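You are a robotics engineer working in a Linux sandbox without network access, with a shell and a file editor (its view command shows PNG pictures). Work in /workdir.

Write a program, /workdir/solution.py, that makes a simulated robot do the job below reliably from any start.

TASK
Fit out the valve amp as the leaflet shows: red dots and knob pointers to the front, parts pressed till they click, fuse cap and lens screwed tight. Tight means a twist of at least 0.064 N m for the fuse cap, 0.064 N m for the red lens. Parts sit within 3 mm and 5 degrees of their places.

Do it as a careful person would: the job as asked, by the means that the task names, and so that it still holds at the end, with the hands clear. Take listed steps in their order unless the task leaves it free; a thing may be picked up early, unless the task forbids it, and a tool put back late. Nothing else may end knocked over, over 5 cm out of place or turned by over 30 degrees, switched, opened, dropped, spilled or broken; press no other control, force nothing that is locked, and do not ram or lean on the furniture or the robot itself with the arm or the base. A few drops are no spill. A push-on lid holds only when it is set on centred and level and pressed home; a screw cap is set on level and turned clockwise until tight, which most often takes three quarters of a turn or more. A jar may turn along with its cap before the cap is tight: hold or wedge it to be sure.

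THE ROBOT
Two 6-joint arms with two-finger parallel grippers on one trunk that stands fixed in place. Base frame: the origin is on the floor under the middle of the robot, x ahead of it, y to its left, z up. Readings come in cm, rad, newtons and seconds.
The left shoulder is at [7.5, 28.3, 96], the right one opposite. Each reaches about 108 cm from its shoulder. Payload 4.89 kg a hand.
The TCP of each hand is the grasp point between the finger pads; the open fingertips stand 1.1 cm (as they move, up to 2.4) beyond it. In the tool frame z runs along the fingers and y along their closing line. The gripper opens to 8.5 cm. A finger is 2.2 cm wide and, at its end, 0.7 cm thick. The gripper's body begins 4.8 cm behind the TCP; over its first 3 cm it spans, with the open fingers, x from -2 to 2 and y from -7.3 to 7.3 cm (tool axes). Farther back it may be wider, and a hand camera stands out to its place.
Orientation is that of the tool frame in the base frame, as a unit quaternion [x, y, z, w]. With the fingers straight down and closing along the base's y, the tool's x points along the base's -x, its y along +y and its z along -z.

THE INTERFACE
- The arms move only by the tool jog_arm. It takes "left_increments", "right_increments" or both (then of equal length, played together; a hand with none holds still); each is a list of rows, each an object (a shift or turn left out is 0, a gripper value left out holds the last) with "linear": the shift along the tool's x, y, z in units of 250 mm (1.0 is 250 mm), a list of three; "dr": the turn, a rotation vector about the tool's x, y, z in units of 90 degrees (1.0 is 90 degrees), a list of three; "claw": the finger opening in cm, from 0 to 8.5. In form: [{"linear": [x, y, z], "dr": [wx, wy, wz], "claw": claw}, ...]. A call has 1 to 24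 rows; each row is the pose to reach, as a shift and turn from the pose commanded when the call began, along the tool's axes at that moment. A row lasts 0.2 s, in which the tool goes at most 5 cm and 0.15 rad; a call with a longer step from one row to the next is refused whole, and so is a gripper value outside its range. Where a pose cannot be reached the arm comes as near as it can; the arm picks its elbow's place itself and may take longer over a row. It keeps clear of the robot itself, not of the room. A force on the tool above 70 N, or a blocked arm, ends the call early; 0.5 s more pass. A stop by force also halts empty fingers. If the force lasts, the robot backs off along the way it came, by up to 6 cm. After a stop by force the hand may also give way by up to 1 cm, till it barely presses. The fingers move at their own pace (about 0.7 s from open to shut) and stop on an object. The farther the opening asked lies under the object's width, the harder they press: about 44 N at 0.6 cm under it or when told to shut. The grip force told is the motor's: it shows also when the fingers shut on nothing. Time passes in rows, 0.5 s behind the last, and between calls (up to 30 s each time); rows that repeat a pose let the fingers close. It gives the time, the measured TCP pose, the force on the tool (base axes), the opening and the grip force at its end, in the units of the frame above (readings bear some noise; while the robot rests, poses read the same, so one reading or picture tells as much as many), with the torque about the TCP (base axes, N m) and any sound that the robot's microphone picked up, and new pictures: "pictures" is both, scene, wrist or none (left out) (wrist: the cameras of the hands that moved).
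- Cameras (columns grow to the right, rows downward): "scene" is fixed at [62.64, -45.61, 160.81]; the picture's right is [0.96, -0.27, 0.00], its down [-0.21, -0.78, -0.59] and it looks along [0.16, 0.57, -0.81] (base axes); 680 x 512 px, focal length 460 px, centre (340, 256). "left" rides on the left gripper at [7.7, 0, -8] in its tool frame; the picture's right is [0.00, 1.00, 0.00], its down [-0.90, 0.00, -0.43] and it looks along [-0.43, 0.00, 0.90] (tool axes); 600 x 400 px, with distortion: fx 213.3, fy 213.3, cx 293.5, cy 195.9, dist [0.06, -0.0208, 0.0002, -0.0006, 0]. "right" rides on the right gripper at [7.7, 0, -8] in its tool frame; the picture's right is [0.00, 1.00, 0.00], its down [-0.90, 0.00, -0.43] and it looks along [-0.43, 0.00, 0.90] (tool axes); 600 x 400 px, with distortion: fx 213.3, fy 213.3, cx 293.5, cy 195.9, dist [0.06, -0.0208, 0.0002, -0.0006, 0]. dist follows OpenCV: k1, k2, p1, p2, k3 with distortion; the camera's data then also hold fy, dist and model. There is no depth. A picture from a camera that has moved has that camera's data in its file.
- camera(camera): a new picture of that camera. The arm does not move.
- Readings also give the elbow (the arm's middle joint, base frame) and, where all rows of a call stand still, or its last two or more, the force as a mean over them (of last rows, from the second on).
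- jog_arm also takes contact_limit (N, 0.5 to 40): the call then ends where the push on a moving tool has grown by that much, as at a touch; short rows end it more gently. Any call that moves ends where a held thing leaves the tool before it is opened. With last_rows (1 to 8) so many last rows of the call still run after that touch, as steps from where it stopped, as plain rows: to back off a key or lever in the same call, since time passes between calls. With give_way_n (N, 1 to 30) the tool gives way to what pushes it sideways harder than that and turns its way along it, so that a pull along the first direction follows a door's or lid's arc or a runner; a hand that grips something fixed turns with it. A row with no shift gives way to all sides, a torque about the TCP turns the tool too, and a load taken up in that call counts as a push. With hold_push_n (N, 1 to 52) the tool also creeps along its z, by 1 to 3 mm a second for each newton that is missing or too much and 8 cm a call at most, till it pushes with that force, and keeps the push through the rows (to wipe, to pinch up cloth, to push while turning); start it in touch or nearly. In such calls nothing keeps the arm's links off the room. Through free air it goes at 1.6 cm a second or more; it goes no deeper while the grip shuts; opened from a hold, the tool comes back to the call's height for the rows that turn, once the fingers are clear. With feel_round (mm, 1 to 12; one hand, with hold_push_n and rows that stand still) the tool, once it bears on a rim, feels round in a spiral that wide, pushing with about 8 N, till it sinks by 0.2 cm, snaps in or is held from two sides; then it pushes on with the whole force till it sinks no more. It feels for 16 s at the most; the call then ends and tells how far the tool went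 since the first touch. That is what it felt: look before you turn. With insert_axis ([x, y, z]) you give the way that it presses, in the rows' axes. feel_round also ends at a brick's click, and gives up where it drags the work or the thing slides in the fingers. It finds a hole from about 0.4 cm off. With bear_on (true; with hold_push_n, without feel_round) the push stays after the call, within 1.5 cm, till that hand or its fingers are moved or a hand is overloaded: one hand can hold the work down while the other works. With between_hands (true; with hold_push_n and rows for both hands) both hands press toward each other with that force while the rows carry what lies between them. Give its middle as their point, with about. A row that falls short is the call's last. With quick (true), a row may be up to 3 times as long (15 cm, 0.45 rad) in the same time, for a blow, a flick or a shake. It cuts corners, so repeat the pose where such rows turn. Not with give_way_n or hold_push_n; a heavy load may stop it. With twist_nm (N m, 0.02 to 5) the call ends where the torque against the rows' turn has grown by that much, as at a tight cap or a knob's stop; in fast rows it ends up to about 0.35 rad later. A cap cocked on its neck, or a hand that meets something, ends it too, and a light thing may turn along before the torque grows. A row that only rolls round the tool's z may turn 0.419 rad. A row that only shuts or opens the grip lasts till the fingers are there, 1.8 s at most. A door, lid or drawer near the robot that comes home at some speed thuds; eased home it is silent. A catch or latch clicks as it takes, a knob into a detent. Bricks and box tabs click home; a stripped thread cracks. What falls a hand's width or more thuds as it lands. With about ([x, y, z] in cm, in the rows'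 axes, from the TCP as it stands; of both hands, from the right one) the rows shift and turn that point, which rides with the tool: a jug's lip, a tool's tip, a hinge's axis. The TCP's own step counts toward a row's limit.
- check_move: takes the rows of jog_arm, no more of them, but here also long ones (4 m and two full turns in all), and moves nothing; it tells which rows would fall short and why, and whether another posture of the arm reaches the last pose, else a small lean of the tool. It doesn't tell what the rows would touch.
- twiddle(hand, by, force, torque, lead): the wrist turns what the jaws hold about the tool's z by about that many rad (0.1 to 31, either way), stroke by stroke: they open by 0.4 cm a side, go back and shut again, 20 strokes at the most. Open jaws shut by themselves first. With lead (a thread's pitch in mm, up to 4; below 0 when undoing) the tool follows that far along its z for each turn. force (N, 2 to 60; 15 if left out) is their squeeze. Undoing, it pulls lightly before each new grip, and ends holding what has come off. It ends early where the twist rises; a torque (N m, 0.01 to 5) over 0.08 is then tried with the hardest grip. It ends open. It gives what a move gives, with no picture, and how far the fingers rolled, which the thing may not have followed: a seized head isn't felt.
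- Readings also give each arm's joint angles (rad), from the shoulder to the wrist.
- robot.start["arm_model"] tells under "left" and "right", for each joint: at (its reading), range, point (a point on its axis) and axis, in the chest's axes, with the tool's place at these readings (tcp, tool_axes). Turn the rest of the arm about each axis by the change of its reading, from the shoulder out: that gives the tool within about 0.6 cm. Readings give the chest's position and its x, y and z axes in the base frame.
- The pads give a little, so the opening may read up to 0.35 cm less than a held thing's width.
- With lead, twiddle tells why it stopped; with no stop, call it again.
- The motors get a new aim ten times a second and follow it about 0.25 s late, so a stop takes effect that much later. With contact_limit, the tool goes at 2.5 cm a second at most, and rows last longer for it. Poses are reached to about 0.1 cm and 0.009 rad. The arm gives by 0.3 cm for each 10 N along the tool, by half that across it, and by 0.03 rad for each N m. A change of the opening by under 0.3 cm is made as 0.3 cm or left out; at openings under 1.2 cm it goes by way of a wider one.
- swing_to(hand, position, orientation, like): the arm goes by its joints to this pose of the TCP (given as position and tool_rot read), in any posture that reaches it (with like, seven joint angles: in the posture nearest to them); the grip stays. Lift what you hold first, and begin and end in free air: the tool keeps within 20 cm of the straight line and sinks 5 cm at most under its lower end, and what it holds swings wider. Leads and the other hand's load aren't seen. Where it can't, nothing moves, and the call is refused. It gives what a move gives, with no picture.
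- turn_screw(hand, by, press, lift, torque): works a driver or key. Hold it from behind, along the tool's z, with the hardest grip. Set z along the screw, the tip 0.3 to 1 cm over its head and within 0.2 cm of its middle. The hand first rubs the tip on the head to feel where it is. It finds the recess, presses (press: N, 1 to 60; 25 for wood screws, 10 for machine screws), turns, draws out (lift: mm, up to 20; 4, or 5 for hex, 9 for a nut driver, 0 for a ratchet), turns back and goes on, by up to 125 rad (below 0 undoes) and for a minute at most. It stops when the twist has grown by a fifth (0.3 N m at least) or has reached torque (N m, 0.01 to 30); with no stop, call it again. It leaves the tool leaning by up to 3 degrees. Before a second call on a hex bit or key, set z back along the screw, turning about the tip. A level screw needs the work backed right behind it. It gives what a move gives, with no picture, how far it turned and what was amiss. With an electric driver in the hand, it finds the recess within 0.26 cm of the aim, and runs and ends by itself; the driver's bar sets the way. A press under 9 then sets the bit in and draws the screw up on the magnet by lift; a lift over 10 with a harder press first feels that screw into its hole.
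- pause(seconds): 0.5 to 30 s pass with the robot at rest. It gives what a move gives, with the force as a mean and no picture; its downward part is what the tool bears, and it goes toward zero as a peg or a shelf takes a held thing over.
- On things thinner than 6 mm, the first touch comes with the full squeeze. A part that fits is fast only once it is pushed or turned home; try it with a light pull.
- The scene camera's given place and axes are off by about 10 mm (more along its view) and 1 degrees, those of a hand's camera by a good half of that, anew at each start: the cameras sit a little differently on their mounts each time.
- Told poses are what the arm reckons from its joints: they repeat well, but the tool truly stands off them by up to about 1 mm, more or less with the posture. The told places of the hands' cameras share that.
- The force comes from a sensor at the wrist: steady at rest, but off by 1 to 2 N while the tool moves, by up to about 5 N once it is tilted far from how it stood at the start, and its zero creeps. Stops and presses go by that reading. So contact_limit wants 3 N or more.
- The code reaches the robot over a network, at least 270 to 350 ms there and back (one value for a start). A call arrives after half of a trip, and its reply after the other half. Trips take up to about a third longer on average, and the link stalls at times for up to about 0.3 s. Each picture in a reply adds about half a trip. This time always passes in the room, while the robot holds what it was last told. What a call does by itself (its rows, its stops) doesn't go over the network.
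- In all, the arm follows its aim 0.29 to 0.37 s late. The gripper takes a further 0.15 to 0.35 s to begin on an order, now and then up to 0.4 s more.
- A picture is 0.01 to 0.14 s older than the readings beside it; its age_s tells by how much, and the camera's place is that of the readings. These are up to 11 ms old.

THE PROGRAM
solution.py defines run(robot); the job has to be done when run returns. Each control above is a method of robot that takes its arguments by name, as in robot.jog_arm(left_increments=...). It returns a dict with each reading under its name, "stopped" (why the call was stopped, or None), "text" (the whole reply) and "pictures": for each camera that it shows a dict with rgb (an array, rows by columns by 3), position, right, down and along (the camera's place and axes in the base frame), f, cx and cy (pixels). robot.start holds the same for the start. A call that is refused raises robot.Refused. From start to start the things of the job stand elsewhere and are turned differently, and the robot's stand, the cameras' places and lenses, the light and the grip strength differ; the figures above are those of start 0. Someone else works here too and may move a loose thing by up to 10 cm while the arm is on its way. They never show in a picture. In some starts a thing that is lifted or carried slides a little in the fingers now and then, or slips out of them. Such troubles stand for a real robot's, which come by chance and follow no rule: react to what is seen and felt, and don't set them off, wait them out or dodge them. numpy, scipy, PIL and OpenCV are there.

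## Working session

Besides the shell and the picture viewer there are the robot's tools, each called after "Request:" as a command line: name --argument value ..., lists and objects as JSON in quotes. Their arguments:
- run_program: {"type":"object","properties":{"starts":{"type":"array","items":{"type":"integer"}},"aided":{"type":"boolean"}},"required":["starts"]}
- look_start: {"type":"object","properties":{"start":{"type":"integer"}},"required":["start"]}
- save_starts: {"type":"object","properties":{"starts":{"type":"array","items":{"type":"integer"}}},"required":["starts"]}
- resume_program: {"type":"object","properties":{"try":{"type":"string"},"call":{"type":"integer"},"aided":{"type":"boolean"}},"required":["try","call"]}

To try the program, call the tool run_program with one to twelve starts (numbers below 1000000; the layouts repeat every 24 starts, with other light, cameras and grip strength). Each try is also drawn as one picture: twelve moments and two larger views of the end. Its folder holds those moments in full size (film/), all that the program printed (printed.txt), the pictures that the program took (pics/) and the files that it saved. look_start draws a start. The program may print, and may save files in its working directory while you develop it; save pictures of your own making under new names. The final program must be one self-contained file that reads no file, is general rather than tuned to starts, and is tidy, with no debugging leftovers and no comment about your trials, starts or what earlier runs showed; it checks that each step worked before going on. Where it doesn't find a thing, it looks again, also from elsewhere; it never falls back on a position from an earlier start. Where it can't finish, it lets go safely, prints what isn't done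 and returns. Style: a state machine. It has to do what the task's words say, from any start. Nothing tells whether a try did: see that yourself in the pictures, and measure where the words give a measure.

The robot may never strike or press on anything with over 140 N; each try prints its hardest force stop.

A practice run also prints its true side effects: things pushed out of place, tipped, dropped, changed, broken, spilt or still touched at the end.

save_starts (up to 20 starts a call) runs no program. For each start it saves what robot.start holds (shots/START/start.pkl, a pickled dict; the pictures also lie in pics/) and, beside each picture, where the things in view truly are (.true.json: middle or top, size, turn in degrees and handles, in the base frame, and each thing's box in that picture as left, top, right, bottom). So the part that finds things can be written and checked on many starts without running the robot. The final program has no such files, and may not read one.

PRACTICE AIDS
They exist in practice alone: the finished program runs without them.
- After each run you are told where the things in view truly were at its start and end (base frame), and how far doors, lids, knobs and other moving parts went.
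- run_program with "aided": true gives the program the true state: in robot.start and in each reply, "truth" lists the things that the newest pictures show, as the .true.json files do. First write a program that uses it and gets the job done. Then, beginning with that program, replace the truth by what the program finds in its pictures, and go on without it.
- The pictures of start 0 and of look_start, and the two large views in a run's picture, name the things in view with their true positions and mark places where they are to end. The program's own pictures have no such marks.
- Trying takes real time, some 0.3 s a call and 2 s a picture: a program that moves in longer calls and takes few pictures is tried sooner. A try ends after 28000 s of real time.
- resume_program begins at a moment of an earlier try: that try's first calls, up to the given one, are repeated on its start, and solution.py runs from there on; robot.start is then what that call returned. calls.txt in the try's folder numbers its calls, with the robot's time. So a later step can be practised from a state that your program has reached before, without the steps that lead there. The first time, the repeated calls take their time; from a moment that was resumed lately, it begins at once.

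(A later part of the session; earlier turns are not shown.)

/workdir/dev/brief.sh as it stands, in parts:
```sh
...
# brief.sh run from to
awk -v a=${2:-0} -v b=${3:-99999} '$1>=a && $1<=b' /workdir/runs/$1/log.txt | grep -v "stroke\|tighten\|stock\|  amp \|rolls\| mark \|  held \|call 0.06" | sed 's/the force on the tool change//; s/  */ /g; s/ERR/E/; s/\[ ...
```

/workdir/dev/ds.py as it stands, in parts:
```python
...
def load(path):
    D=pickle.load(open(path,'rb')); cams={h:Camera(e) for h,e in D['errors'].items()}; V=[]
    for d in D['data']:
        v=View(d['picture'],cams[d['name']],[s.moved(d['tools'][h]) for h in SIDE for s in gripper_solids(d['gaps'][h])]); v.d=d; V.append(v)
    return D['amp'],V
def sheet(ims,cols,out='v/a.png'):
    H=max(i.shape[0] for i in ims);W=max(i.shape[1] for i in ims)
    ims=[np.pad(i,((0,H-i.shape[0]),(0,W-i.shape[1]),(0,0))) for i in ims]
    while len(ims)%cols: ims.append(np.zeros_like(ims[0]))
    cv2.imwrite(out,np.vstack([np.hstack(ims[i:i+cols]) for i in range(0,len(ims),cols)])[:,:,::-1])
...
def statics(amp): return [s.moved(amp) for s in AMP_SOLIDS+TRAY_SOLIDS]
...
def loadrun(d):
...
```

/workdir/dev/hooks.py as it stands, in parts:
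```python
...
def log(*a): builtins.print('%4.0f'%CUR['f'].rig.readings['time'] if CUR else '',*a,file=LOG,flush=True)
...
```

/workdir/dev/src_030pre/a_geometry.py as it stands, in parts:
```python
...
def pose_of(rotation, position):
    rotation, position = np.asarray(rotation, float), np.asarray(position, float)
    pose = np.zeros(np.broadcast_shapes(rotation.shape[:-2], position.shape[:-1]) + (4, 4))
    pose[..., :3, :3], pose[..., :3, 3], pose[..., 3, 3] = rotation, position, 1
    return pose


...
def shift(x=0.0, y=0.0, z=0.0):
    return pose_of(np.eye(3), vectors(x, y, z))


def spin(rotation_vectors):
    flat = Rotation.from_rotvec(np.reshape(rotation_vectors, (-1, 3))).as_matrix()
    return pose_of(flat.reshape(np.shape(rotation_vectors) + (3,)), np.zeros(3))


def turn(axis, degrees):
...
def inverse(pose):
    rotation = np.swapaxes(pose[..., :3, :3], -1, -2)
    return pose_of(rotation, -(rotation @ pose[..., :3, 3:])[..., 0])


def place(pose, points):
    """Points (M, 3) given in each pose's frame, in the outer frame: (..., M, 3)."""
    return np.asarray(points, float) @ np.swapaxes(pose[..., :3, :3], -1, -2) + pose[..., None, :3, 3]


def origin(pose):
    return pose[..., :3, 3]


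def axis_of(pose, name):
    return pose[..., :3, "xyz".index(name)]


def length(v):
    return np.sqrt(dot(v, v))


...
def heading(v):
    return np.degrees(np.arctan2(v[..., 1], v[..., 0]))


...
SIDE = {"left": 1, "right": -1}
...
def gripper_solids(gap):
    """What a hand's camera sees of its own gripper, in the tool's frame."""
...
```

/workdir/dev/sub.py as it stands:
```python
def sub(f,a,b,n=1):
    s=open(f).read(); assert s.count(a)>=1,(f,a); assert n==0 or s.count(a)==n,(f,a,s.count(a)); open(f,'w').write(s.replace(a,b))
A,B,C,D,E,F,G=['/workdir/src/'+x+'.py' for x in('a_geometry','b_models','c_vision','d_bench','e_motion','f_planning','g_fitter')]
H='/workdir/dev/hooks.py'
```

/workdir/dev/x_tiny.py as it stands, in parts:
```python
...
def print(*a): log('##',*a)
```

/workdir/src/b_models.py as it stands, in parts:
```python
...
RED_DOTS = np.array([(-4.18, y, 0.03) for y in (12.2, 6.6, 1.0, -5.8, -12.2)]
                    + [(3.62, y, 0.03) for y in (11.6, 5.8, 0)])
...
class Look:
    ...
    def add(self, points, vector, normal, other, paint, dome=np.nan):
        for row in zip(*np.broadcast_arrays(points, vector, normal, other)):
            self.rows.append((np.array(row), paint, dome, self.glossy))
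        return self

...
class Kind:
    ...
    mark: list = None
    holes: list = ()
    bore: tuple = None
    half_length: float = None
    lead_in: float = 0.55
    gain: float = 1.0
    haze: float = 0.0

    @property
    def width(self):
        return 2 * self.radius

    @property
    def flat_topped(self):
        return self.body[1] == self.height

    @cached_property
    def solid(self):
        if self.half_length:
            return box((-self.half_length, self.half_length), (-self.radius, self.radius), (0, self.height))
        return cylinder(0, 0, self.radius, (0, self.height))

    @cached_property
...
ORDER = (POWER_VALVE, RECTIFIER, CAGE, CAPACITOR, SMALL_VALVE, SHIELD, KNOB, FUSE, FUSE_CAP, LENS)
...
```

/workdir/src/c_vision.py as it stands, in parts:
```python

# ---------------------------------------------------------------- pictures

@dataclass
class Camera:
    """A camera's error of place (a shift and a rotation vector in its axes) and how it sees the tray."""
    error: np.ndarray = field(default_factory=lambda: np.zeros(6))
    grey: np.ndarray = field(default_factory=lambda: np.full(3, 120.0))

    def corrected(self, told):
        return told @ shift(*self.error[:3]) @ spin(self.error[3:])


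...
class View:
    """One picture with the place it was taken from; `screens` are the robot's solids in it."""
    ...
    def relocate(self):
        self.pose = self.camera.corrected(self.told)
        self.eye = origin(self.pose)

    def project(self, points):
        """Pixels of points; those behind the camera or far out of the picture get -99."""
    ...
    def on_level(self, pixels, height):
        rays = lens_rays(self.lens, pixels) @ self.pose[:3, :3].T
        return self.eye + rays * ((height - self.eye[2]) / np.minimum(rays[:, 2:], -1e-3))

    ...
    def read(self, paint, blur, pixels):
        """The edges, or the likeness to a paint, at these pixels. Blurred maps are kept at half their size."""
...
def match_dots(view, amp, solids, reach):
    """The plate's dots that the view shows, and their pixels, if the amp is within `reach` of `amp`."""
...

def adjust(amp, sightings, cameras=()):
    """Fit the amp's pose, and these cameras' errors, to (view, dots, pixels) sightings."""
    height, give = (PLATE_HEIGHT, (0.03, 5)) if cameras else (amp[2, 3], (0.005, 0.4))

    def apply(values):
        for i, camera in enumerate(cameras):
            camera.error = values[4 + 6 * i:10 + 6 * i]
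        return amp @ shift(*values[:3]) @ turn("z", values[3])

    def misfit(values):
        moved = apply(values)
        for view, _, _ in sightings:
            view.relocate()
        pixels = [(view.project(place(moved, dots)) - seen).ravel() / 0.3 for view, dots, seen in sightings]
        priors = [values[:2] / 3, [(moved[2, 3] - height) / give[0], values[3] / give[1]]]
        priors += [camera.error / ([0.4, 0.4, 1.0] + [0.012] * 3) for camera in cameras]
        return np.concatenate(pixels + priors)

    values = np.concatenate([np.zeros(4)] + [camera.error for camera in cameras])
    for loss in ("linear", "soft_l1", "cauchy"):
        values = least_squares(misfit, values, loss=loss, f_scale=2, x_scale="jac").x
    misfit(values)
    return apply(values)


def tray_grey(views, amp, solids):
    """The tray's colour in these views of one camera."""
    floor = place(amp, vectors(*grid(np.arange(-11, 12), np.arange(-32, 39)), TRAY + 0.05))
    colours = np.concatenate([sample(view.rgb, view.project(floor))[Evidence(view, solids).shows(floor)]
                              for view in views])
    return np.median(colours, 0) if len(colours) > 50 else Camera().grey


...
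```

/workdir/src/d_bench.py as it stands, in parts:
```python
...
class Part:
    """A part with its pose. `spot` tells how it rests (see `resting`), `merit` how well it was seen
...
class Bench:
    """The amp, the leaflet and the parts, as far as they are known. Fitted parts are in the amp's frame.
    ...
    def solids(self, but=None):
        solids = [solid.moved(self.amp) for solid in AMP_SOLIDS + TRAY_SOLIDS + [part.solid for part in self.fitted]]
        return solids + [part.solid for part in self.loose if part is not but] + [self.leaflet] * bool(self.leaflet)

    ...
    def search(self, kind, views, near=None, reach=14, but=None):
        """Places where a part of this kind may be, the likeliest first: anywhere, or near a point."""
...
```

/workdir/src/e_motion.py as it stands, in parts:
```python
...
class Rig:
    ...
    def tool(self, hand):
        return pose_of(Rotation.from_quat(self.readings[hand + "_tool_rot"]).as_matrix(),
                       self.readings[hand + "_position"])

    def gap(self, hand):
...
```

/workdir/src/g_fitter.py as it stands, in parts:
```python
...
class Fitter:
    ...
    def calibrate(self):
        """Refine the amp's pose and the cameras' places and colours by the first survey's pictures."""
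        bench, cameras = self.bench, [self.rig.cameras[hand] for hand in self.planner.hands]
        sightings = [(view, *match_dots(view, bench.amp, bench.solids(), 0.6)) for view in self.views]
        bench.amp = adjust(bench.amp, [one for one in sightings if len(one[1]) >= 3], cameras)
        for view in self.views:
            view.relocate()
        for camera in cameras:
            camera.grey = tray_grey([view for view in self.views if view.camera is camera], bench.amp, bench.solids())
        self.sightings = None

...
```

```bash
cd /workdir; sed 's/  */ /g; s/the force on the tool change//' runs/031_start155/log.txt | cut -c1-150 | head -120
```

```text
 93 amp [76.36 18.47 79.71] -2.72 ['left', 'right'] True
 143 exam r 3 fuse cap [ -6. -38.3 90.4 1. 0. -8.5] m0.23 
 157 exam r 3 knob [ -8.8 -31.1 0.1 1. 0. 0. ] m0.21 
 171 exam r 3 fuse [ -8.9 -25.3 -0.6 1. 0. 0. ] m0.25 
 210 exam r 6 knob [ 16.2 -22. 176.1 1. 0.1 8.4] m0.22 
 234 exam r 4 knob [ 3.9 -19.9 0. 0. 0. 0. ] m0.42 
 248 exam r 2 knob [ -1.6 -20.2 0. 0. 0. 0. ] m0.45 
 272 exam l 0 lens [ 8.6 29.2 375.3 1. -0.1 2.6] m0.24 
 288 exam l 0 small valve [-20.2 27.9 0. 0. 0. 0. ] m0.18 
 305 exam l 3 capacitor [ -4.8 42.2 102.7 1. 0. -4.6] m0.22 
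 322 exam l 3 capacitor [ -0.7 48.4 214.8 1. 0.1 -0. ] m0.24 
 377 exam r 6 shield [ -8.3 -29.1 1.5 1. -0.1 -1.3] m0.20 
 400 exam l 0 lens [ 8.4 35.4 352.6 1. 0.1 9.7] m0.20 
 434 exam l 0 lens [-20. 27.5 178.2 1. 0.1 2.5] m0.19 
 434 stock rec14 pow22 pow21 cap22 cap24 kno42 kno21 kno45 kno22 fus23 fus25 shi20
 512 amp [76.36 18.47 79.71] -2.72 ['left', 'right'] True
 558 exam r 5 shield [ 11.6 -28.3 252.9 1. -0.5 -8.1] m0.26 
 589 exam l 0 lens [ 10.8 -6.3 334.6 1. 0.1 3. ] m0.26 
 615 exam l 0 small valve [23.8 18.1 98.8 1. 0.2 -0.4] m0.19 
 615 stock rec14 pow22 pow21 cap22 cap24 kno42 kno21 kno45 kno22 fus23 fus25 shi20 shi26
 688 amp [76.36 18.47 79.71] -2.72 ['left', 'right'] True
 716 exam r 3 shield [ 18. -34.5 113.4 1. -0.1 0.9] m0.52 
 737 exam l 0 small valve [ 9.6 -10.5 85.5 1. -0.2 0.7] m0.35 
 749 exam l 2 small valve [-9.2 28.3 93.1 0. -0.2 0.1] m0.31 
 766 exam l 2 small valve [ -9.8 34.1 230.3 0. -0.1 3.2] m0.25 
 766 stock rec14 pow22 pow21 cap22 cap24 kno42 kno21 kno45 kno22 fus23 fus25 shi20 shi26 shi52 sma31 sma25
 831 amp [76.36 18.47 79.71] -2.72 ['left', 'right'] True
 859 exam r 0 lens [ 16.7 -18.8 2.8 1. -0.1 -2.9] m0.22 
 884 exam l 0 small valve [10.2 12.7 62.3 1. -0.1 -2.8] m0.25 
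 884 stock rec14 pow22 pow21 cap22 cap24 kno42 kno21 kno45 kno22 fus23 fus25 shi20 shi26 shi52 sma31 sma25 len44
 904 exam l 2 power valve [ 5.4 29.2 0. 0. -0.1 0. ] m0.26 
 913 exam l 2 rectifier [ 6.4 22.2 180. 3. 0. 0. ] m0.17 
 922 exam l 2 power valve [ 5.5 35.3 0. 0. -0.1 0. ] m0.26 
 922 mark 2 
 922 plan 1.2 left tilt0 lean0 tip5.2 w 2.9 -> None
 946 held mark [1.39 0.39] 
 951 call 4.5 F [0.2 0.5 0.7] M0.000 gap 2.88 over1.87 
 957 press 6@1.87 10@1.87 0@1.87 
 965 hemmed -1@2.11 0@2.02 1@2.08 0@1.89 False
 971 call 8 4 F [-0.6 0.6 1.8] M-0.010 gap 2.88 over1.01 it sank and bears again, or : [-0.31, 0.02, -0.87]
 973 call 4.5 F [0.1 0.9 1. ] M-0.010 gap 2.88 over1.01 
 973 ## enter: the power valve catches on something
 982 held 
 988 call 4.5 F [0. 0.6 0.9] M0.000 gap 2.88 over1.93 
 996 hemmed -0@2.15 1@2.09 1@2.08 0@1.94 False
1014 call 8 4 F [0.5 1.5 8.3] M-0.010 gap 2.88 over1.91 None h: [-0.03, 0.0, -0.01]
1014 ## enter: the power valve catches on something
1017 held 
1021 held 
1027 call 4.5 F [0.1 0.6 0.7] M0.000 gap 2.88 over1.92 
1035 hemmed -0@2.09 0@2.07 1@2.07 -0@1.93 False
1053 call 8 4 F [0.5 0.1 6.7] M-0.010 gap 2.88 over1.93 None h: [-0.05, -0.01, 0.0]
1053 ## enter: the power valve catches on something
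1056 held 
1060 held 
1066 call 4.5 F [0.1 0.7 0.4] M0.000 gap 2.88 over1.90 
1074 hemmed -0@2.12 0@2.09 1@2.12 -0@1.98 False
1092 call 8 4 F [0.1 0. 6.9] M0.010 gap 2.88 over1.92 None uch: [-0.03, 0.0, 0.0]
1092 ## enter: the power valve catches on something
1095 held 
1099 held 
1105 call 4.5 F [0. 0.9 0.9] M0.020 gap 2.88 over1.91 
1113 hemmed 0@2.08 1@2.11 1@2.11 -1@1.93 False
1131 call 8 4 F [-1.3 -0.5 7.5] M0.010 gap 2.88 over1.91 None uch: [0.01, 0.01, 0.0]
1131 ## enter: the power valve catches on something
1134 held 
1138 held 
1143 call 4.5 F [0.1 0.3 0.2] M0.020 gap 2.88 over1.92 
1151 hemmed -0@2.09 1@2.17 1@2.12 0@1.93 False
1168 call 8 4 F [-0.9 -0.7 9. ] M0.000 gap 2.88 over1.92 None ch: [-0.01, 0.04, 0.0]
1168 ## enter: the power valve catches on something
1172 held 
1175 held 
1182 call 4.5 F [-0.2 0.5 1.2] M0.010 gap 2.88 over1.89 
1190 hemmed 0@2.10 1@2.09 1@2.14 0@1.90 False
1207 call 8 4 F [-0.7 -0.4 7.6] M0.000 gap 2.88 over1.89 None : [-0.03, 0.02, -0.01]
1207 ## enter: the power valve catches on something
1210 held 
1214 held 
1221 call 4.5 F [-0.3 0.4 0.8] M0.000 gap 2.88 over1.91 
1229 hemmed -0@2.04 1@2.10 0@2.06 0@1.91 False
1246 call 8 4 F [0.4 1.1 6.4] M0.000 gap 2.88 over1.90 None [-0.06, -0.02, -0.01]
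1246 ## enter: the power valve catches on something
1249 held 
1253 held 
1260 call 4.5 F [-0.6 0.7 1.4] M0.010 gap 2.88 over1.89 
1268 hemmed -0@2.11 0@2.07 1@2.11 0@1.90 False
1285 call 8 4 F [-0.8 -0.8 9.4] M0.010 gap 2.88 over1.88 None ch: [-0.01, 0.04, 0.0]
1285 ## enter: the power valve catches on something
1288 held 
1292 held 
1299 call 4.5 F [0.2 0.7 1.3] M0.030 gap 2.88 over1.91 
1306 hemmed 0@2.12 0@2.07 1@2.03 0@1.90 False
1324 call 8 4 F [-0.5 -0.7 9.5] M0.000 gap 2.88 over1.90 None : [-0.02, 0.04, -0.01]
1324 ## enter: the power valve catches on something
1327 held 
1331 held 
1337 call 4.5 F [0.2 0.4 0.9] M0.000 gap 2.88 over1.88 
1345 hemmed -0@2.04 1@2.15 1@2.08 0@1.90 False
1363 call 8 4 F [0.8 0.1 9.1] M-0.010 gap 2.88 over1.89 None ch: [-0.02, 0.04, 0.0]
1363 ## enter: the power valve catches on something
1366 held 
1370 held 
1376 call 4.5 F [0.1 1. 1.8] M0.010 gap 2.88 over1.89 
1384 hemmed -0@2.11 0@2.10 0@2.03 0@1.93 False
1402 call 8 4 F [-2. 0.5 7.5] M0.020 gap 2.88 over1.90 None ch: [-0.02, 0.04, 0.0]
1402 ## enter: the power valve catches on something
1405 held 
1409 held 
1416 call 4.5 F [0.3 0.3 0.2] M0.020 gap 2.88 over1.89 
1424 hemmed -0@2.02 0@2.08 1@2.05 0@1.90 False
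1441 call 8 4 F [-1.8 -0.2 7.6] M0.010 gap 2.88 over1.89 None ch: [-0.01, 0.04, 0.0]
1441 ## enter: the power valve catches on something
1444 held 
1448 held 
1454 call 4.5 F [-0.4 0.2 1. ] M0.010 gap 2.88 over1.89 
1462 hemmed 0@2.05 1@2.09 0@2.04 -0@1.91 False
1480 call 8 4 F [-0.3 -0.2 7.3] M0.000 gap 2.88 over1.89 None h: [-0.04, -0.01, 0.0]
1480 ## enter: the power valve catches on something
1480 ## not done: power valve, power valve, rectifier, cage, capacitor, capacitor, small valve, small valve, small valve, shield, shield, shield, knob
```

View /workdir/runs/031_start155/film.png

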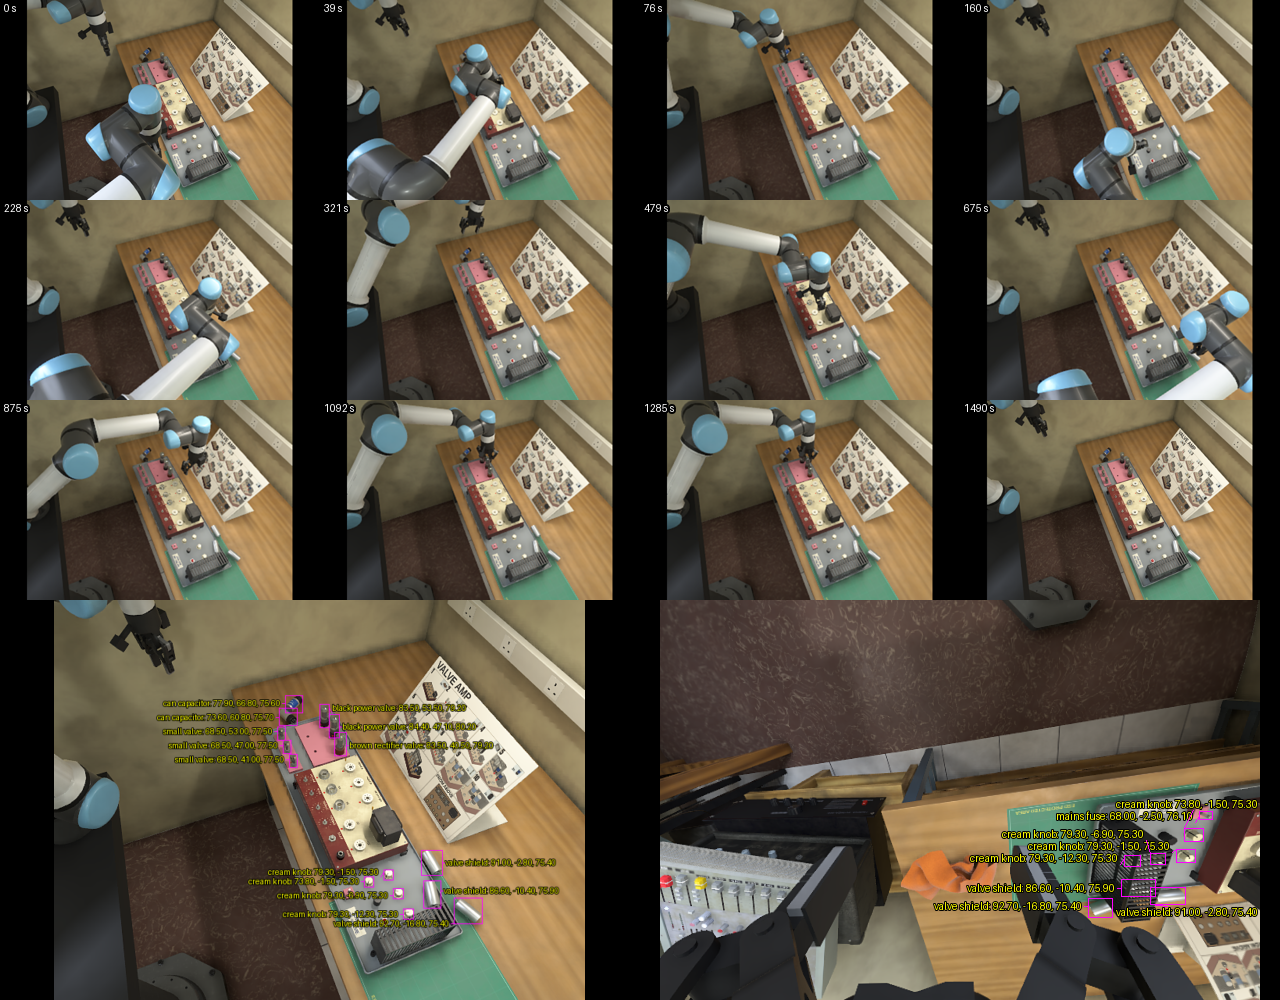

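```bash
cd /workdir && export OMP_NUM_THREADS=1; cat dev/recal.py | head -30; cat > dev/c155.py <<'E'
exec(open('dev/ds.py').read())
D,V=loadrun('031_start155')
print(D['errors'])
for v in V[:20]:
    a=v.d['amp']; print(v.d['name'],v.d['state'],v.d['time'],origin(a),heading(axis_of(a,'x')).round(2),len(v.dots))
ims=[]
for v in V[:8]:
    im=v.rgb.copy()
    for p in v.dots: cv2.circle(im,tuple(p.astype(int)),7,(0,255,0),1)
    for p in v.project(place(D['amp'],RED_DOTS)): cv2.circle(im,tuple(p.astype(int)),2,(0,0,255),1)
    ims.append(im[:300,100:500])
sheet(ims,4)
E
python dev/c155.py
```

```text
exec(open('dev/ds.py').read())
np.set_printoptions(precision=2,suppress=True,linewidth=170)
for f in SETS+[f'/workdir/runs/011_start{s}/survey.pkl' for s in (1,16,17)]:
    amp,V=load(f); cams={v.d['name']:v.camera for v in V}
    for c in cams.values(): c.error=np.zeros(6)
    for v in V: v.relocate()
    S=[v for v in V if 'target' not in v.d]; a=amp@shift(1,1,0); a[2,3]=PLATE_HEIGHT
    for reach,least in ((3.5,5),(.6,3)):
        sight=[(v,*match_dots(v,a,statics(a),reach)) for v in S]; sight=[s for s in sight if len(s[1])>=least]
        a=adjust(a,sight,list(cams.values()))
        for v in V: v.relocate()
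    e=np.concatenate([length(v.project(place(a,d))-p) for v,d,p in sight])
    print(f[-18:-11],origin(a),origin(a)-origin(amp),len(e),np.median(e).round(2),e.max().round(1))
    D=pickle.load(open(f,'rb')); D['amp']=a; D['errors']={h:c.error for h,c in cams.items()}; pickle.dump(D,open(f,'wb'))
{'scene': array([0., 0., 0., 0., 0., 0.]), 'left': array([ 0.22, -0.25,  0.04,  0.  , -0.02,  0.04]), 'right': array([ 1.47, -0.41, -0.35, -0.  , -0.01,  0.04])}
left find_amp 9.9 [75.1  17.29 79.7 ] 3.0 17
left find_amp 15.3 [76.79 18.61 79.7 ] 0.01 18
left find_amp 22.6 [76.53 18.59 79.7 ] -0.05 17
right find_amp 34.8 [76.53 18.6  79.7 ] 0.11 13
right find_amp 40.2 [76.53 18.6  79.7 ] 0.03 25
right find_amp 47.6 [76.39 18.51 79.66] -2.18 27
right survey 53.0 [76.36 18.47 79.71] -2.72 13
right survey 57.1 [76.36 18.47 79.71] -2.72 14
right survey 60.6 [76.36 18.47 79.71] -2.72 11
right survey 64.7 [76.36 18.47 79.71] -2.72 10
right survey 68.8 [76.36 18.47 79.71] -2.72 13
left survey 77.5 [76.36 18.47 79.71] -2.72 7
left survey 81.6 [76.36 18.47 79.71] -2.72 12
left survey 85.3 [76.36 18.47 79.71] -2.72 2
left survey 89.3 [76.36 18.47 79.71] -2.72 8
left survey 93.4 [76.36 18.47 79.71] -2.72 5
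right take_stock 132.3 [76.36 18.47 79.71] -2.72 5
right take_stock 136.4 [76.36 18.47 79.71] -2.72 5
right take_stock 143.0 [76.36 18.47 79.71] -2.72 2
right take_stock 147.3 [76.36 18.47 79.71] -2.72 5
```

View /workdir/v/a.png

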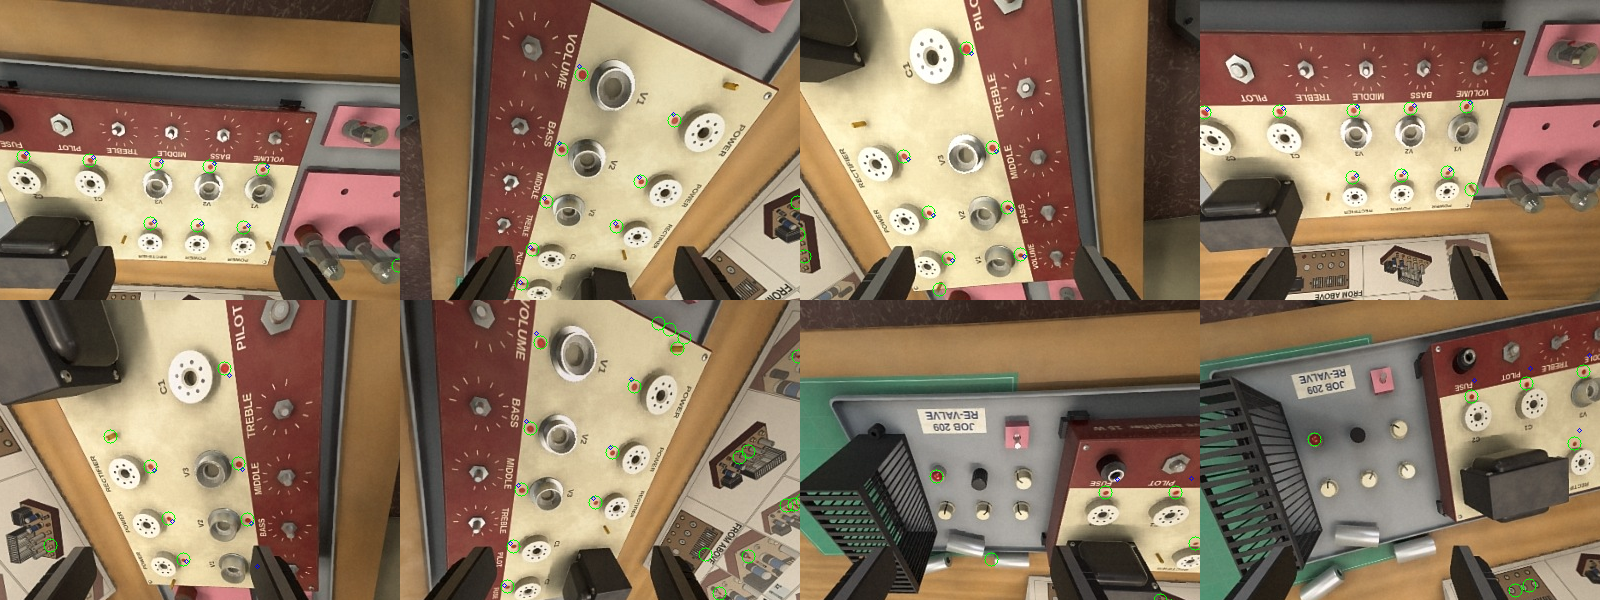

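```bash
cd /workdir && export OMP_NUM_THREADS=1; cat > dev/c155.py <<'E'
exec(open('dev/ds.py').read())
D,V=loadrun('031_start155')
cams={v.d['name']:v.camera for v in V}
for c in cams.values(): c.error=np.zeros(6)
for v in V: v.relocate()
amp=V[0].d['amp']; S=[]; used=[]
for v in V[:6]:
    v.relocate()
    if not any(v.camera is c for c in used): used.append(v.camera)
    d,p=match_dots(v,amp,statics(amp),4.5)
    print(v.d['name'],d[:,:2].tolist(), length(place(inverse(amp),v.on_level(p,amp[2,3]))-d))
    S.append((v,d,p)); amp=adjust(amp,S,used)
    print('   ',origin(amp),heading(axis_of(amp,'x')).round(2),[length(w.project(place(amp,d))-p).mean().round(2) for w,d,p in S])
E
python dev/c155.py; ls -d runs/0[23]*/shots.pkl | wc -l; grep -h "  amp " runs/029*/log.txt runs/03*/log.txt | cut -c1-50 | sort -u -k3
```

```text
left [[-4.18, 12.2], [-4.18, 6.6], [-4.18, 1.0], [-4.18, -5.8], [-4.18, -12.2], [3.62, 11.6], [3.62, 5.8], [3.62, 0.0]] [2.93 2.65 2.39 2.06 1.78 2.76 2.51 2.16]
    [76.78 18.63 79.7 ] -0.03 [np.float64(0.12)]
left [[-4.18, 12.2], [-4.18, 6.6], [-4.18, 1.0], [-4.18, -5.8], [-4.18, -12.2], [3.62, 11.6], [3.62, 5.8], [3.62, 0.0]] [0.31 0.33 0.33 0.38 0.36 0.28 0.31 0.34]
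    [76.53 18.59 79.7 ] -0.08 [np.float64(0.15), np.float64(0.18)]
left [[-4.18, 12.2], [-4.18, 6.6], [-4.18, 1.0], [-4.18, -5.8], [3.62, 11.6], [3.62, 5.8], [3.62, 0.0]] [0.06 0.05 0.04 0.03 0.05 0.05 0.05]
    [76.54 18.6  79.7 ] 0.1 [np.float64(0.15), np.float64(0.18), np.float64(0.1)]
right [[-4.18, 12.2], [-4.18, 6.6], [-4.18, 1.0], [-4.18, -5.8], [-4.18, -12.2], [3.62, 11.6], [3.62, 5.8], [3.62, 0.0]] [1.76 1.71 1.68 1.68 1.74 1.84 1.78 1.76]
    [76.53 18.6  79.7 ] 0.02 [np.float64(0.15), np.float64(0.18), np.float64(0.11), np.float64(0.1)]
right [[-4.18, 6.6], [-4.18, 1.0], [-4.18, -5.8], [3.62, 11.6], [3.62, 5.8], [3.62, 0.0]] [0.35 0.34 0.34 0.43 0.37 0.39]
    [76.39 18.51 79.67] -2.25 [np.float64(0.38), np.float64(0.4), np.float64(0.28), np.float64(0.36), np.float64(0.38)]
right [[-4.18, 12.2], [-4.18, 6.6], [-4.18, 1.0], [-4.18, -5.8], [-4.18, -12.2], [3.62, 11.6], [3.62, 5.8], [3.62, 0.0]] [0.16 0.22 0.2  0.12 0.27 0.23 0.22 0.18]
    [76.35 18.47 79.71] -2.74 [np.float64(0.38), np.float64(0.64), np.float64(0.58), np.float64(0.33), np.float64(0.94), np.float64(0.46)]
73
 105   amp [ 56.52 -51.6   79.73] -45.06 ['right',
  96   amp [ 56.57 -51.68  79.58] -45.03 ['right',
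  93   amp [76.36 18.47 79.71] -2.72 ['left', 'rig
  93   amp [76.4   8.47 79.67] 0.01 ['left', 'righ
  91   amp [76.43  3.58 79.66] -0.0 ['left', 'righ
  89   amp [76.43  8.39 79.7 ] -0.22 ['left', 'rig
  92   amp [76.43  8.49 79.52] 0.04 ['left', 'righ
  92   amp [76.43 13.43 79.67] -0.09 ['left', 'rig
  92   amp [76.45  3.57 79.7 ] -0.03 ['left', 'rig
  89   amp [76.47  8.46 79.54] -0.01 ['left', 'rig
  97   amp [76.48  8.49 79.7 ] -0.04 ['left', 'rig
  92   amp [76.48 18.42 79.79] -0.12 ['left', 'rig
  91   amp [76.49  8.44 79.67] 0.03 ['left', 'righ
  93   amp [76.49  8.48 79.69] -0.04 ['left', 'rig
  94   amp [76.49  8.5  79.68] -0.0 ['left', 'righ
  90   amp [76.5   8.46 79.7 ] -0.02 ['left', 'rig
  94   amp [76.51 18.41 79.71] -0.1 ['left', 'righ
  88   amp [76.52  8.46 79.6 ] -0.03 ['left', 'rig
  90   amp [81.37 13.39 79.69] 0.02 ['left', 'righ
  93   amp [81.42  8.45 79.68] -0.05 ['left', 'rig
  94   amp [81.47  8.44 79.7 ] -0.05 ['left', 'rig
  96   amp [81.47 13.5  79.68] -0.02 ['left', 'rig
  94   amp [81.48 18.46 79.66] -0.02 ['left', 'rig
  93   amp [81.49  8.45 79.69] -0.04 ['left', 'rig
  96   amp [81.49 13.47 79.64] -0.06 ['left', 'rig
  94   amp [81.49 13.57 79.68] 0.0 ['left', 'right
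  98   amp [86.41 13.48 79.68] 0.01 ['left', 'righ
  99   amp [86.48 13.42 79.83] -0.06 ['left', 'rig
```

```bash
cd /workdir && export OMP_NUM_THREADS=1; cat > dev/c155.py <<'E'
exec(open('dev/ds.py').read())
D,V=loadrun('031_start155')
cams={v.d['name']:v.camera for v in V}
for c in cams.values(): c.error=np.zeros(6)
for v in V: v.relocate()
amp0=shift(76.5,18.5,79.7)
S=[(v,*match_dots(v,amp0,statics(amp0),4.5)) for v in V[:6]]
for leave in range(6):
    for c in cams.values(): c.error=np.zeros(6)
    amp=adjust(amp0,[s for i,s in enumerate(S) if i!=leave],list(cams.values()))
    for v in V: v.relocate()
    print(leave,origin(amp),heading(axis_of(amp,'x')).round(2),np.array([length(w.project(place(amp,d))-p).mean() for w,d,p in S]),cams['right'].error*[1,1,1,57,57,57])
for v in V[:8]: print(v.d['time'],v.d['picture'].get('age_s'),origin(inverse(v.tool)@v.told), origin(v.tool))
E
python dev/c155.py; sed -n 1,30p runs/031_start155/calls.txt | cut -c1-200
```

```text
0 [76.25 18.48 79.92] -3.87 [1.36 0.45 0.34 0.25 0.65 0.55] [ 1.73 -0.23 -0.5  -0.08 -1.17  3.15]
1 [76.41 18.4  79.72] -1.7 [0.45 2.5  0.54 0.18 0.23 0.24] [ 1.32 -0.31 -0.31  0.1   0.01  1.37]
2 [76.41 18.41 79.66] -2.47 [0.33 0.41 2.22 0.2  0.35 0.27] [ 1.48 -0.39 -0.23 -0.09 -0.49  1.94]
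3 [76.4  18.52 79.7 ] -2.04 [0.34 0.4  0.31 1.09 2.19 0.21] [ 1.38 -0.55 -0.36 -0.32 -0.09  1.59]
4 [76.39 18.51 79.69] -2.11 [0.36 0.43 0.27 0.63 2.12 0.28] [ 1.22 -0.69 -0.37 -0.73  0.33  1.77]
5 [76.39 18.51 79.67] -2.25 [0.38 0.4  0.28 0.36 0.38 2.05] [ 1.32  0.03 -0.22  0.9   0.07  2.05]
9.9 0.037 [ 7.59  0.01 -7.96] [72.35 23.42 93.71]
15.3 0.021 [ 7.64  0.02 -7.94] [74.98 23.72 90.16]
22.6 0.029 [ 7.63  0.02 -7.99] [71.87 23.78 89.21]
34.8 0.044 [ 7.64 -0.13 -8.  ] [75.37 20.73 95.39]
40.2 0.037 [ 7.66 -0.11 -8.01] [75.36 20.87 89.55]
47.6 0.042 [ 7.67 -0.12 -8.01] [73.59 21.08 90.64]
53.0 0.022 [ 7.66 -0.16 -8.02] [67.86 -5.38 91.2 ]
57.1 0.042 [ 7.67 -0.09 -8.  ] [81.   -7.65 94.41]
1 5.3 s jog_arm
2 8.8 s jog_arm
3 9.9 s jog_arm
4 10.3 s camera
5 14.1 s jog_arm
6 15.3 s jog_arm
7 15.7 s camera
8 21.4 s jog_arm
9 22.6 s jog_arm
10 22.8 s camera
11 27.7 s jog_arm
12 33.5 s jog_arm
13 34.8 s jog_arm
14 35.1 s camera
15 39.0 s jog_arm
16 40.2 s jog_arm
17 40.5 s camera
18 46.5 s jog_arm
19 47.6 s jog_arm
20 48.0 s camera
21 51.7 s jog_arm
22 53.0 s jog_arm
23 53.3 s camera
24 55.9 s jog_arm
25 57.1 s jog_arm
26 57.4 s camera
27 59.4 s jog_arm
28 60.6 s jog_arm
29 60.9 s camera
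30 63.5 s jog_arm
```

```bash
cd /workdir && export OMP_NUM_THREADS=1; cat > dev/c155.py <<'E'
exec(open('dev/ds.py').read())
D,V=loadrun(sys.argv[1])
cams={v.d['name']:v.camera for v in V}
for c in cams.values(): c.error=np.zeros(6)
for v in V: v.relocate()
amp0=shift(76.5,float(sys.argv[2]),79.7)
print([ (v.d['name'],np.round(v.lens,3)) for v in (V[0],V[3])])
for h in cams:
    S=[(v,*match_dots(v,amp0,statics(amp0),3)) for v in V[:6] if v.d['name']==h]
    for extra in ('none','amp','amp+tilt','f'):
        def mis(x):
            cams[h].error=x[:6]; a=amp0
            if 'amp' in extra: a=a@shift(*x[6:9])@turn('z',x[9])
            if 'tilt' in extra: a=a@turn('x',x[10])@turn('y',x[11])
            R=[]
            for v,d,p in S:
                v.relocate(); q=v.project(place(a,d))
                if extra=='f': q=(q-v.lens[1:3])*(1+x[6]/100)+v.lens[1:3]+x[7:9]
                R.append((q-p).ravel())
            return np.concatenate(R+[x*1e-3])
        r=least_squares(mis,np.zeros(12)); print(h,extra,'rms %.2f'%np.sqrt((r.fun[:-12]**2).mean()),r.x*([1,1,1,57,57,57]+[1]*6))
E
python dev/c155.py 031_start155 18.5;  python dev/c155.py 030_start149 18.5
```

```text
[('left', array([213.3 , 293.5 , 195.9 ,   0.06,  -0.02,   0.  ,  -0.  ,   0.  ])), ('right', array([213.3 , 293.5 , 195.9 ,   0.06,  -0.02,   0.  ,  -0.  ,   0.  ]))]
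left none rms 0.65 [ 0.02 -0.31  0.04  0.12 -0.24 -0.1   0.    0.    0.    0.    0.    0.  ]
left amp rms 0.12 [-0.09 -0.33  0.02  0.02  0.19 -0.18  0.04  0.11 -0.    0.14  0.    0.  ]
left amp+tilt rms 0.12 [-0.08 -0.34  0.03  0.01  0.18 -0.19  0.04  0.11 -0.01  0.13 -0.03 -0.06]
left f rms 0.62 [-0.06 -0.43  0.41  0.77 -0.51 -0.03 -1.46 -1.92 -3.72  0.    0.    0.  ]
right none rms 0.86 [ 0.75 -0.2  -0.38  0.44  1.74  0.49  0.    0.    0.    0.    0.    0.  ]
right amp rms 0.10 [ 1.08 -0.45 -0.07  0.11  0.69  0.32  0.05 -0.14 -0.24 -0.45  0.    0.  ]
right amp+tilt rms 0.09 [ 1.25 -0.4  -0.19  0.01  0.18  1.27 -0.04 -0.12 -0.11 -1.49  0.27 -0.14]
right f rms 0.85 [ 0.7  -0.21 -0.39  0.34  1.6   0.5   0.07 -1.09  0.32  0.    0.    0.  ]
[('left', array([213.3 , 293.5 , 195.9 ,   0.06,  -0.02,   0.  ,  -0.  ,   0.  ])), ('right', array([213.3 , 293.5 , 195.9 ,   0.06,  -0.02,   0.  ,  -0.  ,   0.  ]))]
left none rms 0.42 [0.07 0.23 0.81 0.21 0.23 0.36 0.   0.   0.   0.   0.   0.  ]
left amp rms 0.14 [ 0.06  0.3   0.77  0.31  0.21  0.13  0.04 -0.04  0.05  0.27  0.    0.  ]
left amp+tilt rms 0.14 [ 0.06  0.3   0.77  0.32  0.17  0.31  0.02 -0.05  0.04  0.09  0.07  0.04]
left f rms 0.41 [ 0.06  0.27  0.61 -0.15  0.19  0.36  0.92 -0.22  1.77  0.    0.    0.  ]
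right none rms 0.70 [-0.33 -0.35  0.38 -0.38  0.78  0.11  0.    0.    0.    0.    0.    0.  ]
right amp rms 0.13 [-0.14 -0.47  0.48 -0.61  0.19 -0.06  0.03 -0.11 -0.08 -0.07  0.    0.  ]
right amp+tilt rms 0.12 [-0.15 -0.42  0.33 -0.68  0.18  0.22 -0.01 -0.11  0.07 -0.29  0.23  0.04]
right f rms 0.70 [-0.33 -0.39  0.49 -0.23  0.75  0.1  -0.5  -0.16 -1.01  0.    0.    0.  ]
```

```bash
cd /workdir && export OMP_NUM_THREADS=1; rm -rf dev/src_031; cp -r src dev/src_031; cat > dev/calset.py <<'E'
# extracts light-weight calibration data (dots only) from all runs
exec(open('dev/ds.py').read())
import os
out={}
for f in sorted(glob.glob('runs/0[23]*/shots.pkl')):
    r=f.split('/')[1]; D=pickle.load(open(f,'rb'))
    if not D['data'] or D['data'][0]['state']!='find_amp': continue
    rows=[];first=True
    for x in D['data']:
        if x['state'] not in('find_amp','survey'): first=False
        if x['name']=='scene' or not(first or x['state']=='line_up'): continue
        p=dict(x['picture']); p['rgb']=cv2.imdecode(p['rgb'],1); v=View(p,Camera(),[])
        y={k:x[k] for k in x if k not in('picture','truth')}; y['dots']=v.dots; p['rgb']=None; y['picture']=p; y['first']=first; rows.append(y)
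    out[r]=dict(rows=rows,errors=D['errors'])
pickle.dump(out,open('dev/calset.pkl','wb')); print(len(out))
E
python dev/calset.py
python - <<'E'
exec(open('/workdir/dev/sub.py').read())
sub(C,'''    """A camera's error of place (a shift and a rotation vector in its axes) and how it sees the tray."""
    error: np.ndarray = field(default_factory=lambda: np.zeros(6))
''','''    """A camera's error of place, and how it sees the tray's grey.

    The error is a shift and a rotation vector in its own axes, then its arm's offset in the base's axes."""
    error: np.ndarray = field(default_factory=lambda: np.zeros(9))
''')
sub(C,'''    def corrected(self, told):
        return told @ shift(*self.error[:3]) @ spin(self.error[3:])
''','''    @property
    def arm_offset(self):
        return shift(*self.error[6:])

    def corrected(self, told):
        return self.arm_offset @ told @ shift(*self.error[:3]) @ spin(self.error[3:6])
''')
sub(C,'''# ---------------------------------------------------------------- pictures

''','''# ---------------------------------------------------------------- pictures

USUAL_ERROR = np.array([0.5, 0.5, 1.0] + [0.012] * 3 + [0.12] * 3)


''')
s=open(C).read(); a=s.index('def adjust('); b=s.index('def tray_grey')
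s=s[:a]+'''def adjust(amp, sightings, cameras=()):
    """Fit the amp's pose, and these cameras' errors, to (view, dots, pixels) sightings."""
    def apply(values):
        for camera, error in zip(cameras, values[3:].reshape(-1, len(USUAL_ERROR))):
            camera.error = error
        for view, _, _ in sightings:
            view.relocate()
        return amp @ shift(*values[:2]) @ turn("z", values[2])

    def misfit(values, stray):
        moved = apply(values)
        misses = np.concatenate([view.project(place(moved, dots)) - seen for view, dots, seen in sightings]).ravel()
        misses = np.sign(misses) * stray * np.sqrt(np.log1p((misses / stray) ** 2))
        return np.concatenate([misses / 0.3, values[:3] / [3, 3, 5 if cameras else 0.4],
                               *[camera.error / USUAL_ERROR for camera in cameras]])

    values = np.concatenate([np.zeros(3)] + [camera.error for camera in cameras])
    for stray in (100, 2, 0.6):
        values = least_squares(misfit, values, args=[stray], x_scale="jac").x
    return apply(values)


'''+s[b:]
open(C,'w').write(s)
sub(E,'''        return pose_of(Rotation.from_quat(self.readings[hand + "_tool_rot"]).as_matrix(),
                       self.readings[hand + "_position"])
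''','''        rotation = Rotation.from_quat(self.readings[hand + "_tool_rot"]).as_matrix()
        return self.cameras[hand].arm_offset @ pose_of(rotation, self.readings[hand + "_position"])
''')
sub(G,'''        sightings = [(view, *match_dots(view, bench.amp, bench.solids(), 0.6)) for view in self.views]
        bench.amp = adjust(bench.amp, [one for one in sightings if len(one[1]) >= 3], cameras)
        for view in self.views:
            view.relocate()
''','''        for reach in (1.8, 0.6):
            sightings = [(view, *match_dots(view, bench.amp, bench.solids(), reach)) for view in self.views]
            bench.amp = adjust(bench.amp, [one for one in sightings if len(one[1]) >= 3], cameras)
            for view in self.views:
                view.relocate()
''')
E
cat > dev/caleval.py <<'E'
import glob,pickle,sys,time
for f in sorted(glob.glob(sys.argv[1]+'/[a-g]*.py')): exec(compile(open(f).read(),f,'exec'))
np.set_printoptions(precision=2,suppress=True,linewidth=200)
new=len(Camera().error)==9; blank=np.zeros((400,600,3),np.uint8); res={}; seen=set()
for r,D in sorted(pickle.load(open('dev/calset.pkl','rb')).items(),key=lambda x:-len(x[1]['rows'])):
    if r.split('_')[1] in seen: continue
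    seen.add(r.split('_')[1]); t0=time.time()
    cams={h:Camera() for h in SIDE}
    def mk(x):
        v=View(dict(x['picture'],rgb=blank),cams[x['name']],[s.moved(x['tools'][h]) for h in SIDE for s in gripper_solids(x['gaps'][h])]); v.dots=x['dots']; v.d=x; return v
    b=Bench(); b.amp=D['rows'][0]['amp']; S=[]; used=[]
    for x in D['rows']:
        if x['first'] and x['state']=='find_amp':
            v=mk(x); d,p=match_dots(v,b.amp,b.solids(),4.5)
            if x['name'] not in used: used.append(x['name'])
            if len(d)>=5: S.append((v,d,p)); b.amp=adjust(b.amp,S,[cams[h] for h in used])
    y0=heading(axis_of(b.amp,'x'))
    V=[mk(x) for x in D['rows'] if x['first'] and x['state']=='survey']+[s[0] for s in S]
    for reach in (1.8,.6) if new else (.6,):
        S=[(v,*match_dots(v,b.amp,b.solids(),reach)) for v in V]; S=[s for s in S if len(s[1])>=3]
        b.amp=adjust(b.amp,S,[cams[h] for h in used]); [v.relocate() for v in V]
    t1=time.time()-t0
    e=np.concatenate([length(v.project(place(b.amp,d))-p) for v,d,p in S]); y1=heading(axis_of(b.amp,'x')); M=[]
    for x in D['rows']:
        if not x['first'] and x['held']:
            v=mk(x); K={k.name:k for k in ORDER}; b.fitted=[Part(K[n],P) for n,P in x['fitted']]
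            d,p=match_dots(v,b.amp,b.solids()+[K[x['held'][0]].solid.moved(x['tools'][x['name']]@x['held'][1])],1.2)
            if len(d)>=3: M.append(length(place(adjust(b.amp,[(v,d,p)]),d)-place(b.amp,d)).mean())
    w=lambda y:(y+22.5)%45-22.5
    res[r]=(w(y0),w(y1),np.median(e),len(e),np.mean(M or [np.nan]),np.max(M or [np.nan]),t1,*(np.r_[cams['left'].error[6:],cams['right'].error[6:]] if new else []))
    print(r,np.array(res[r]),flush=True)
A=np.array(list(res.values())); print('N',len(A),'\nmeanabs',np.nanmean(abs(A),0).round(3).tolist(),'\nmax',np.nanmax(abs(A),0))
E
(python dev/caleval.py dev/src_031 > v/old.txt 2>&1 &  python dev/caleval.py src > v/new.txt 2>&1; wait); tail -n 3 v/old.txt v/new.txt; grep 155 v/old.txt v/new.txt
```

```text
72
==> v/old.txt <==
N 67 
meanabs [0.608, 0.098, 0.284, 63.358, 0.053, 0.096, 0.939] 
max [ 2.74  2.75  0.47 77.    0.5   0.5   1.13]

==> v/new.txt <==
N 67 
meanabs [0.189, 0.054, 0.189, 64.209, 0.042, 0.081, 1.723, 0.02, 0.023, 0.046, 0.02, 0.023, 0.058] 
max [ 0.47  0.15  0.26 77.    0.08  0.22  2.08  0.06  0.12  0.15  0.06  0.12  0.21]
v/old.txt:031_start155 [-2.74 -2.75  0.47 45.    0.5   0.5   1.04]
v/new.txt:031_start155 [-0.24 -0.07  0.19 68.    0.04  0.04  1.69 -0.02 -0.12  0.03  0.02  0.12 -0.03]
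```

```bash
cd /workdir && export OMP_NUM_THREADS=1; python - <<'E'
import re,glob,numpy as np,collections
off={}
for l in open('v/new.txt'):
    m=re.match(r'(\d+_start\d+) \[(.*)\]',l)
    if m: off[m[1]]=np.array(m[2].split(),float)[7:].reshape(2,3)
R=collections.defaultdict(list)
for r in off:
    az=None
    for l in open(f'runs/{r}/log.txt'):
        m=re.search(r'amp \[ *(\S+) +(\S+) +(\S+) *\]',l)
        if m and az is None: az=float(m[3])
        m=re.search(r'plan \S+ (\w+) tilt(\d+)',l)
        if m: hand,tilt=m[1],int(m[2]); z=None
        m=re.search(r'press .*@([89]\d\.\d+) click',l)
        if m: z=float(m[1])
        m=re.search(r'## (.*) fitted',l)
        if m and z: R[m[1],tilt].append((z,off[r][int(hand=='right'),2],79.7-az,r))
X=[]
for k,v in R.items():
    a=np.array([x[:3] for x in v]); print(k,len(a),len({x[3] for x in v}),'raw sd %.3f new %.3f old %.3f'%(a[:,0].std(),(a[:,0]+a[:,1]).std(),(a[:,0]+a[:,2]).std()),a[:,0].mean().round(2))
    if len(a)>3: X.append(a-a.mean(0))
X=np.concatenate(X); print(len(X),X[:,0].std(),(X[:,0]+X[:,1]).std(),(X[:,0]+X[:,2]).std(),np.polyfit(X[:,1],X[:,0],1))
E
```

```text
('cage', 0) 1 1 raw sd 0.000 new 0.000 old 0.000 91.96
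('shield', 38) 8 6 raw sd 0.049 new 0.054 old 0.036 88.24
('shield', 15) 1 1 raw sd 0.000 new 0.000 old 0.000 88.28
('capacitor', 0) 8 7 raw sd 0.091 new 0.074 old 0.121 89.25
('shield', 0) 7 7 raw sd 0.048 new 0.047 old 0.041 88.09
('shield', 45) 4 4 raw sd 0.049 new 0.033 old 0.088 88.16
('cage', 30) 3 3 raw sd 0.029 new 0.009 old 0.025 92.38
('knob', 0) 5 3 raw sd 0.027 new 0.061 old 0.040 84.05
('cage', 15) 3 3 raw sd 0.021 new 0.050 old 0.022 92.28
32 0.059897233420488694 0.05728365744882418 0.07443387525659345 [-5.52230567e-01  2.67161045e-15]
```

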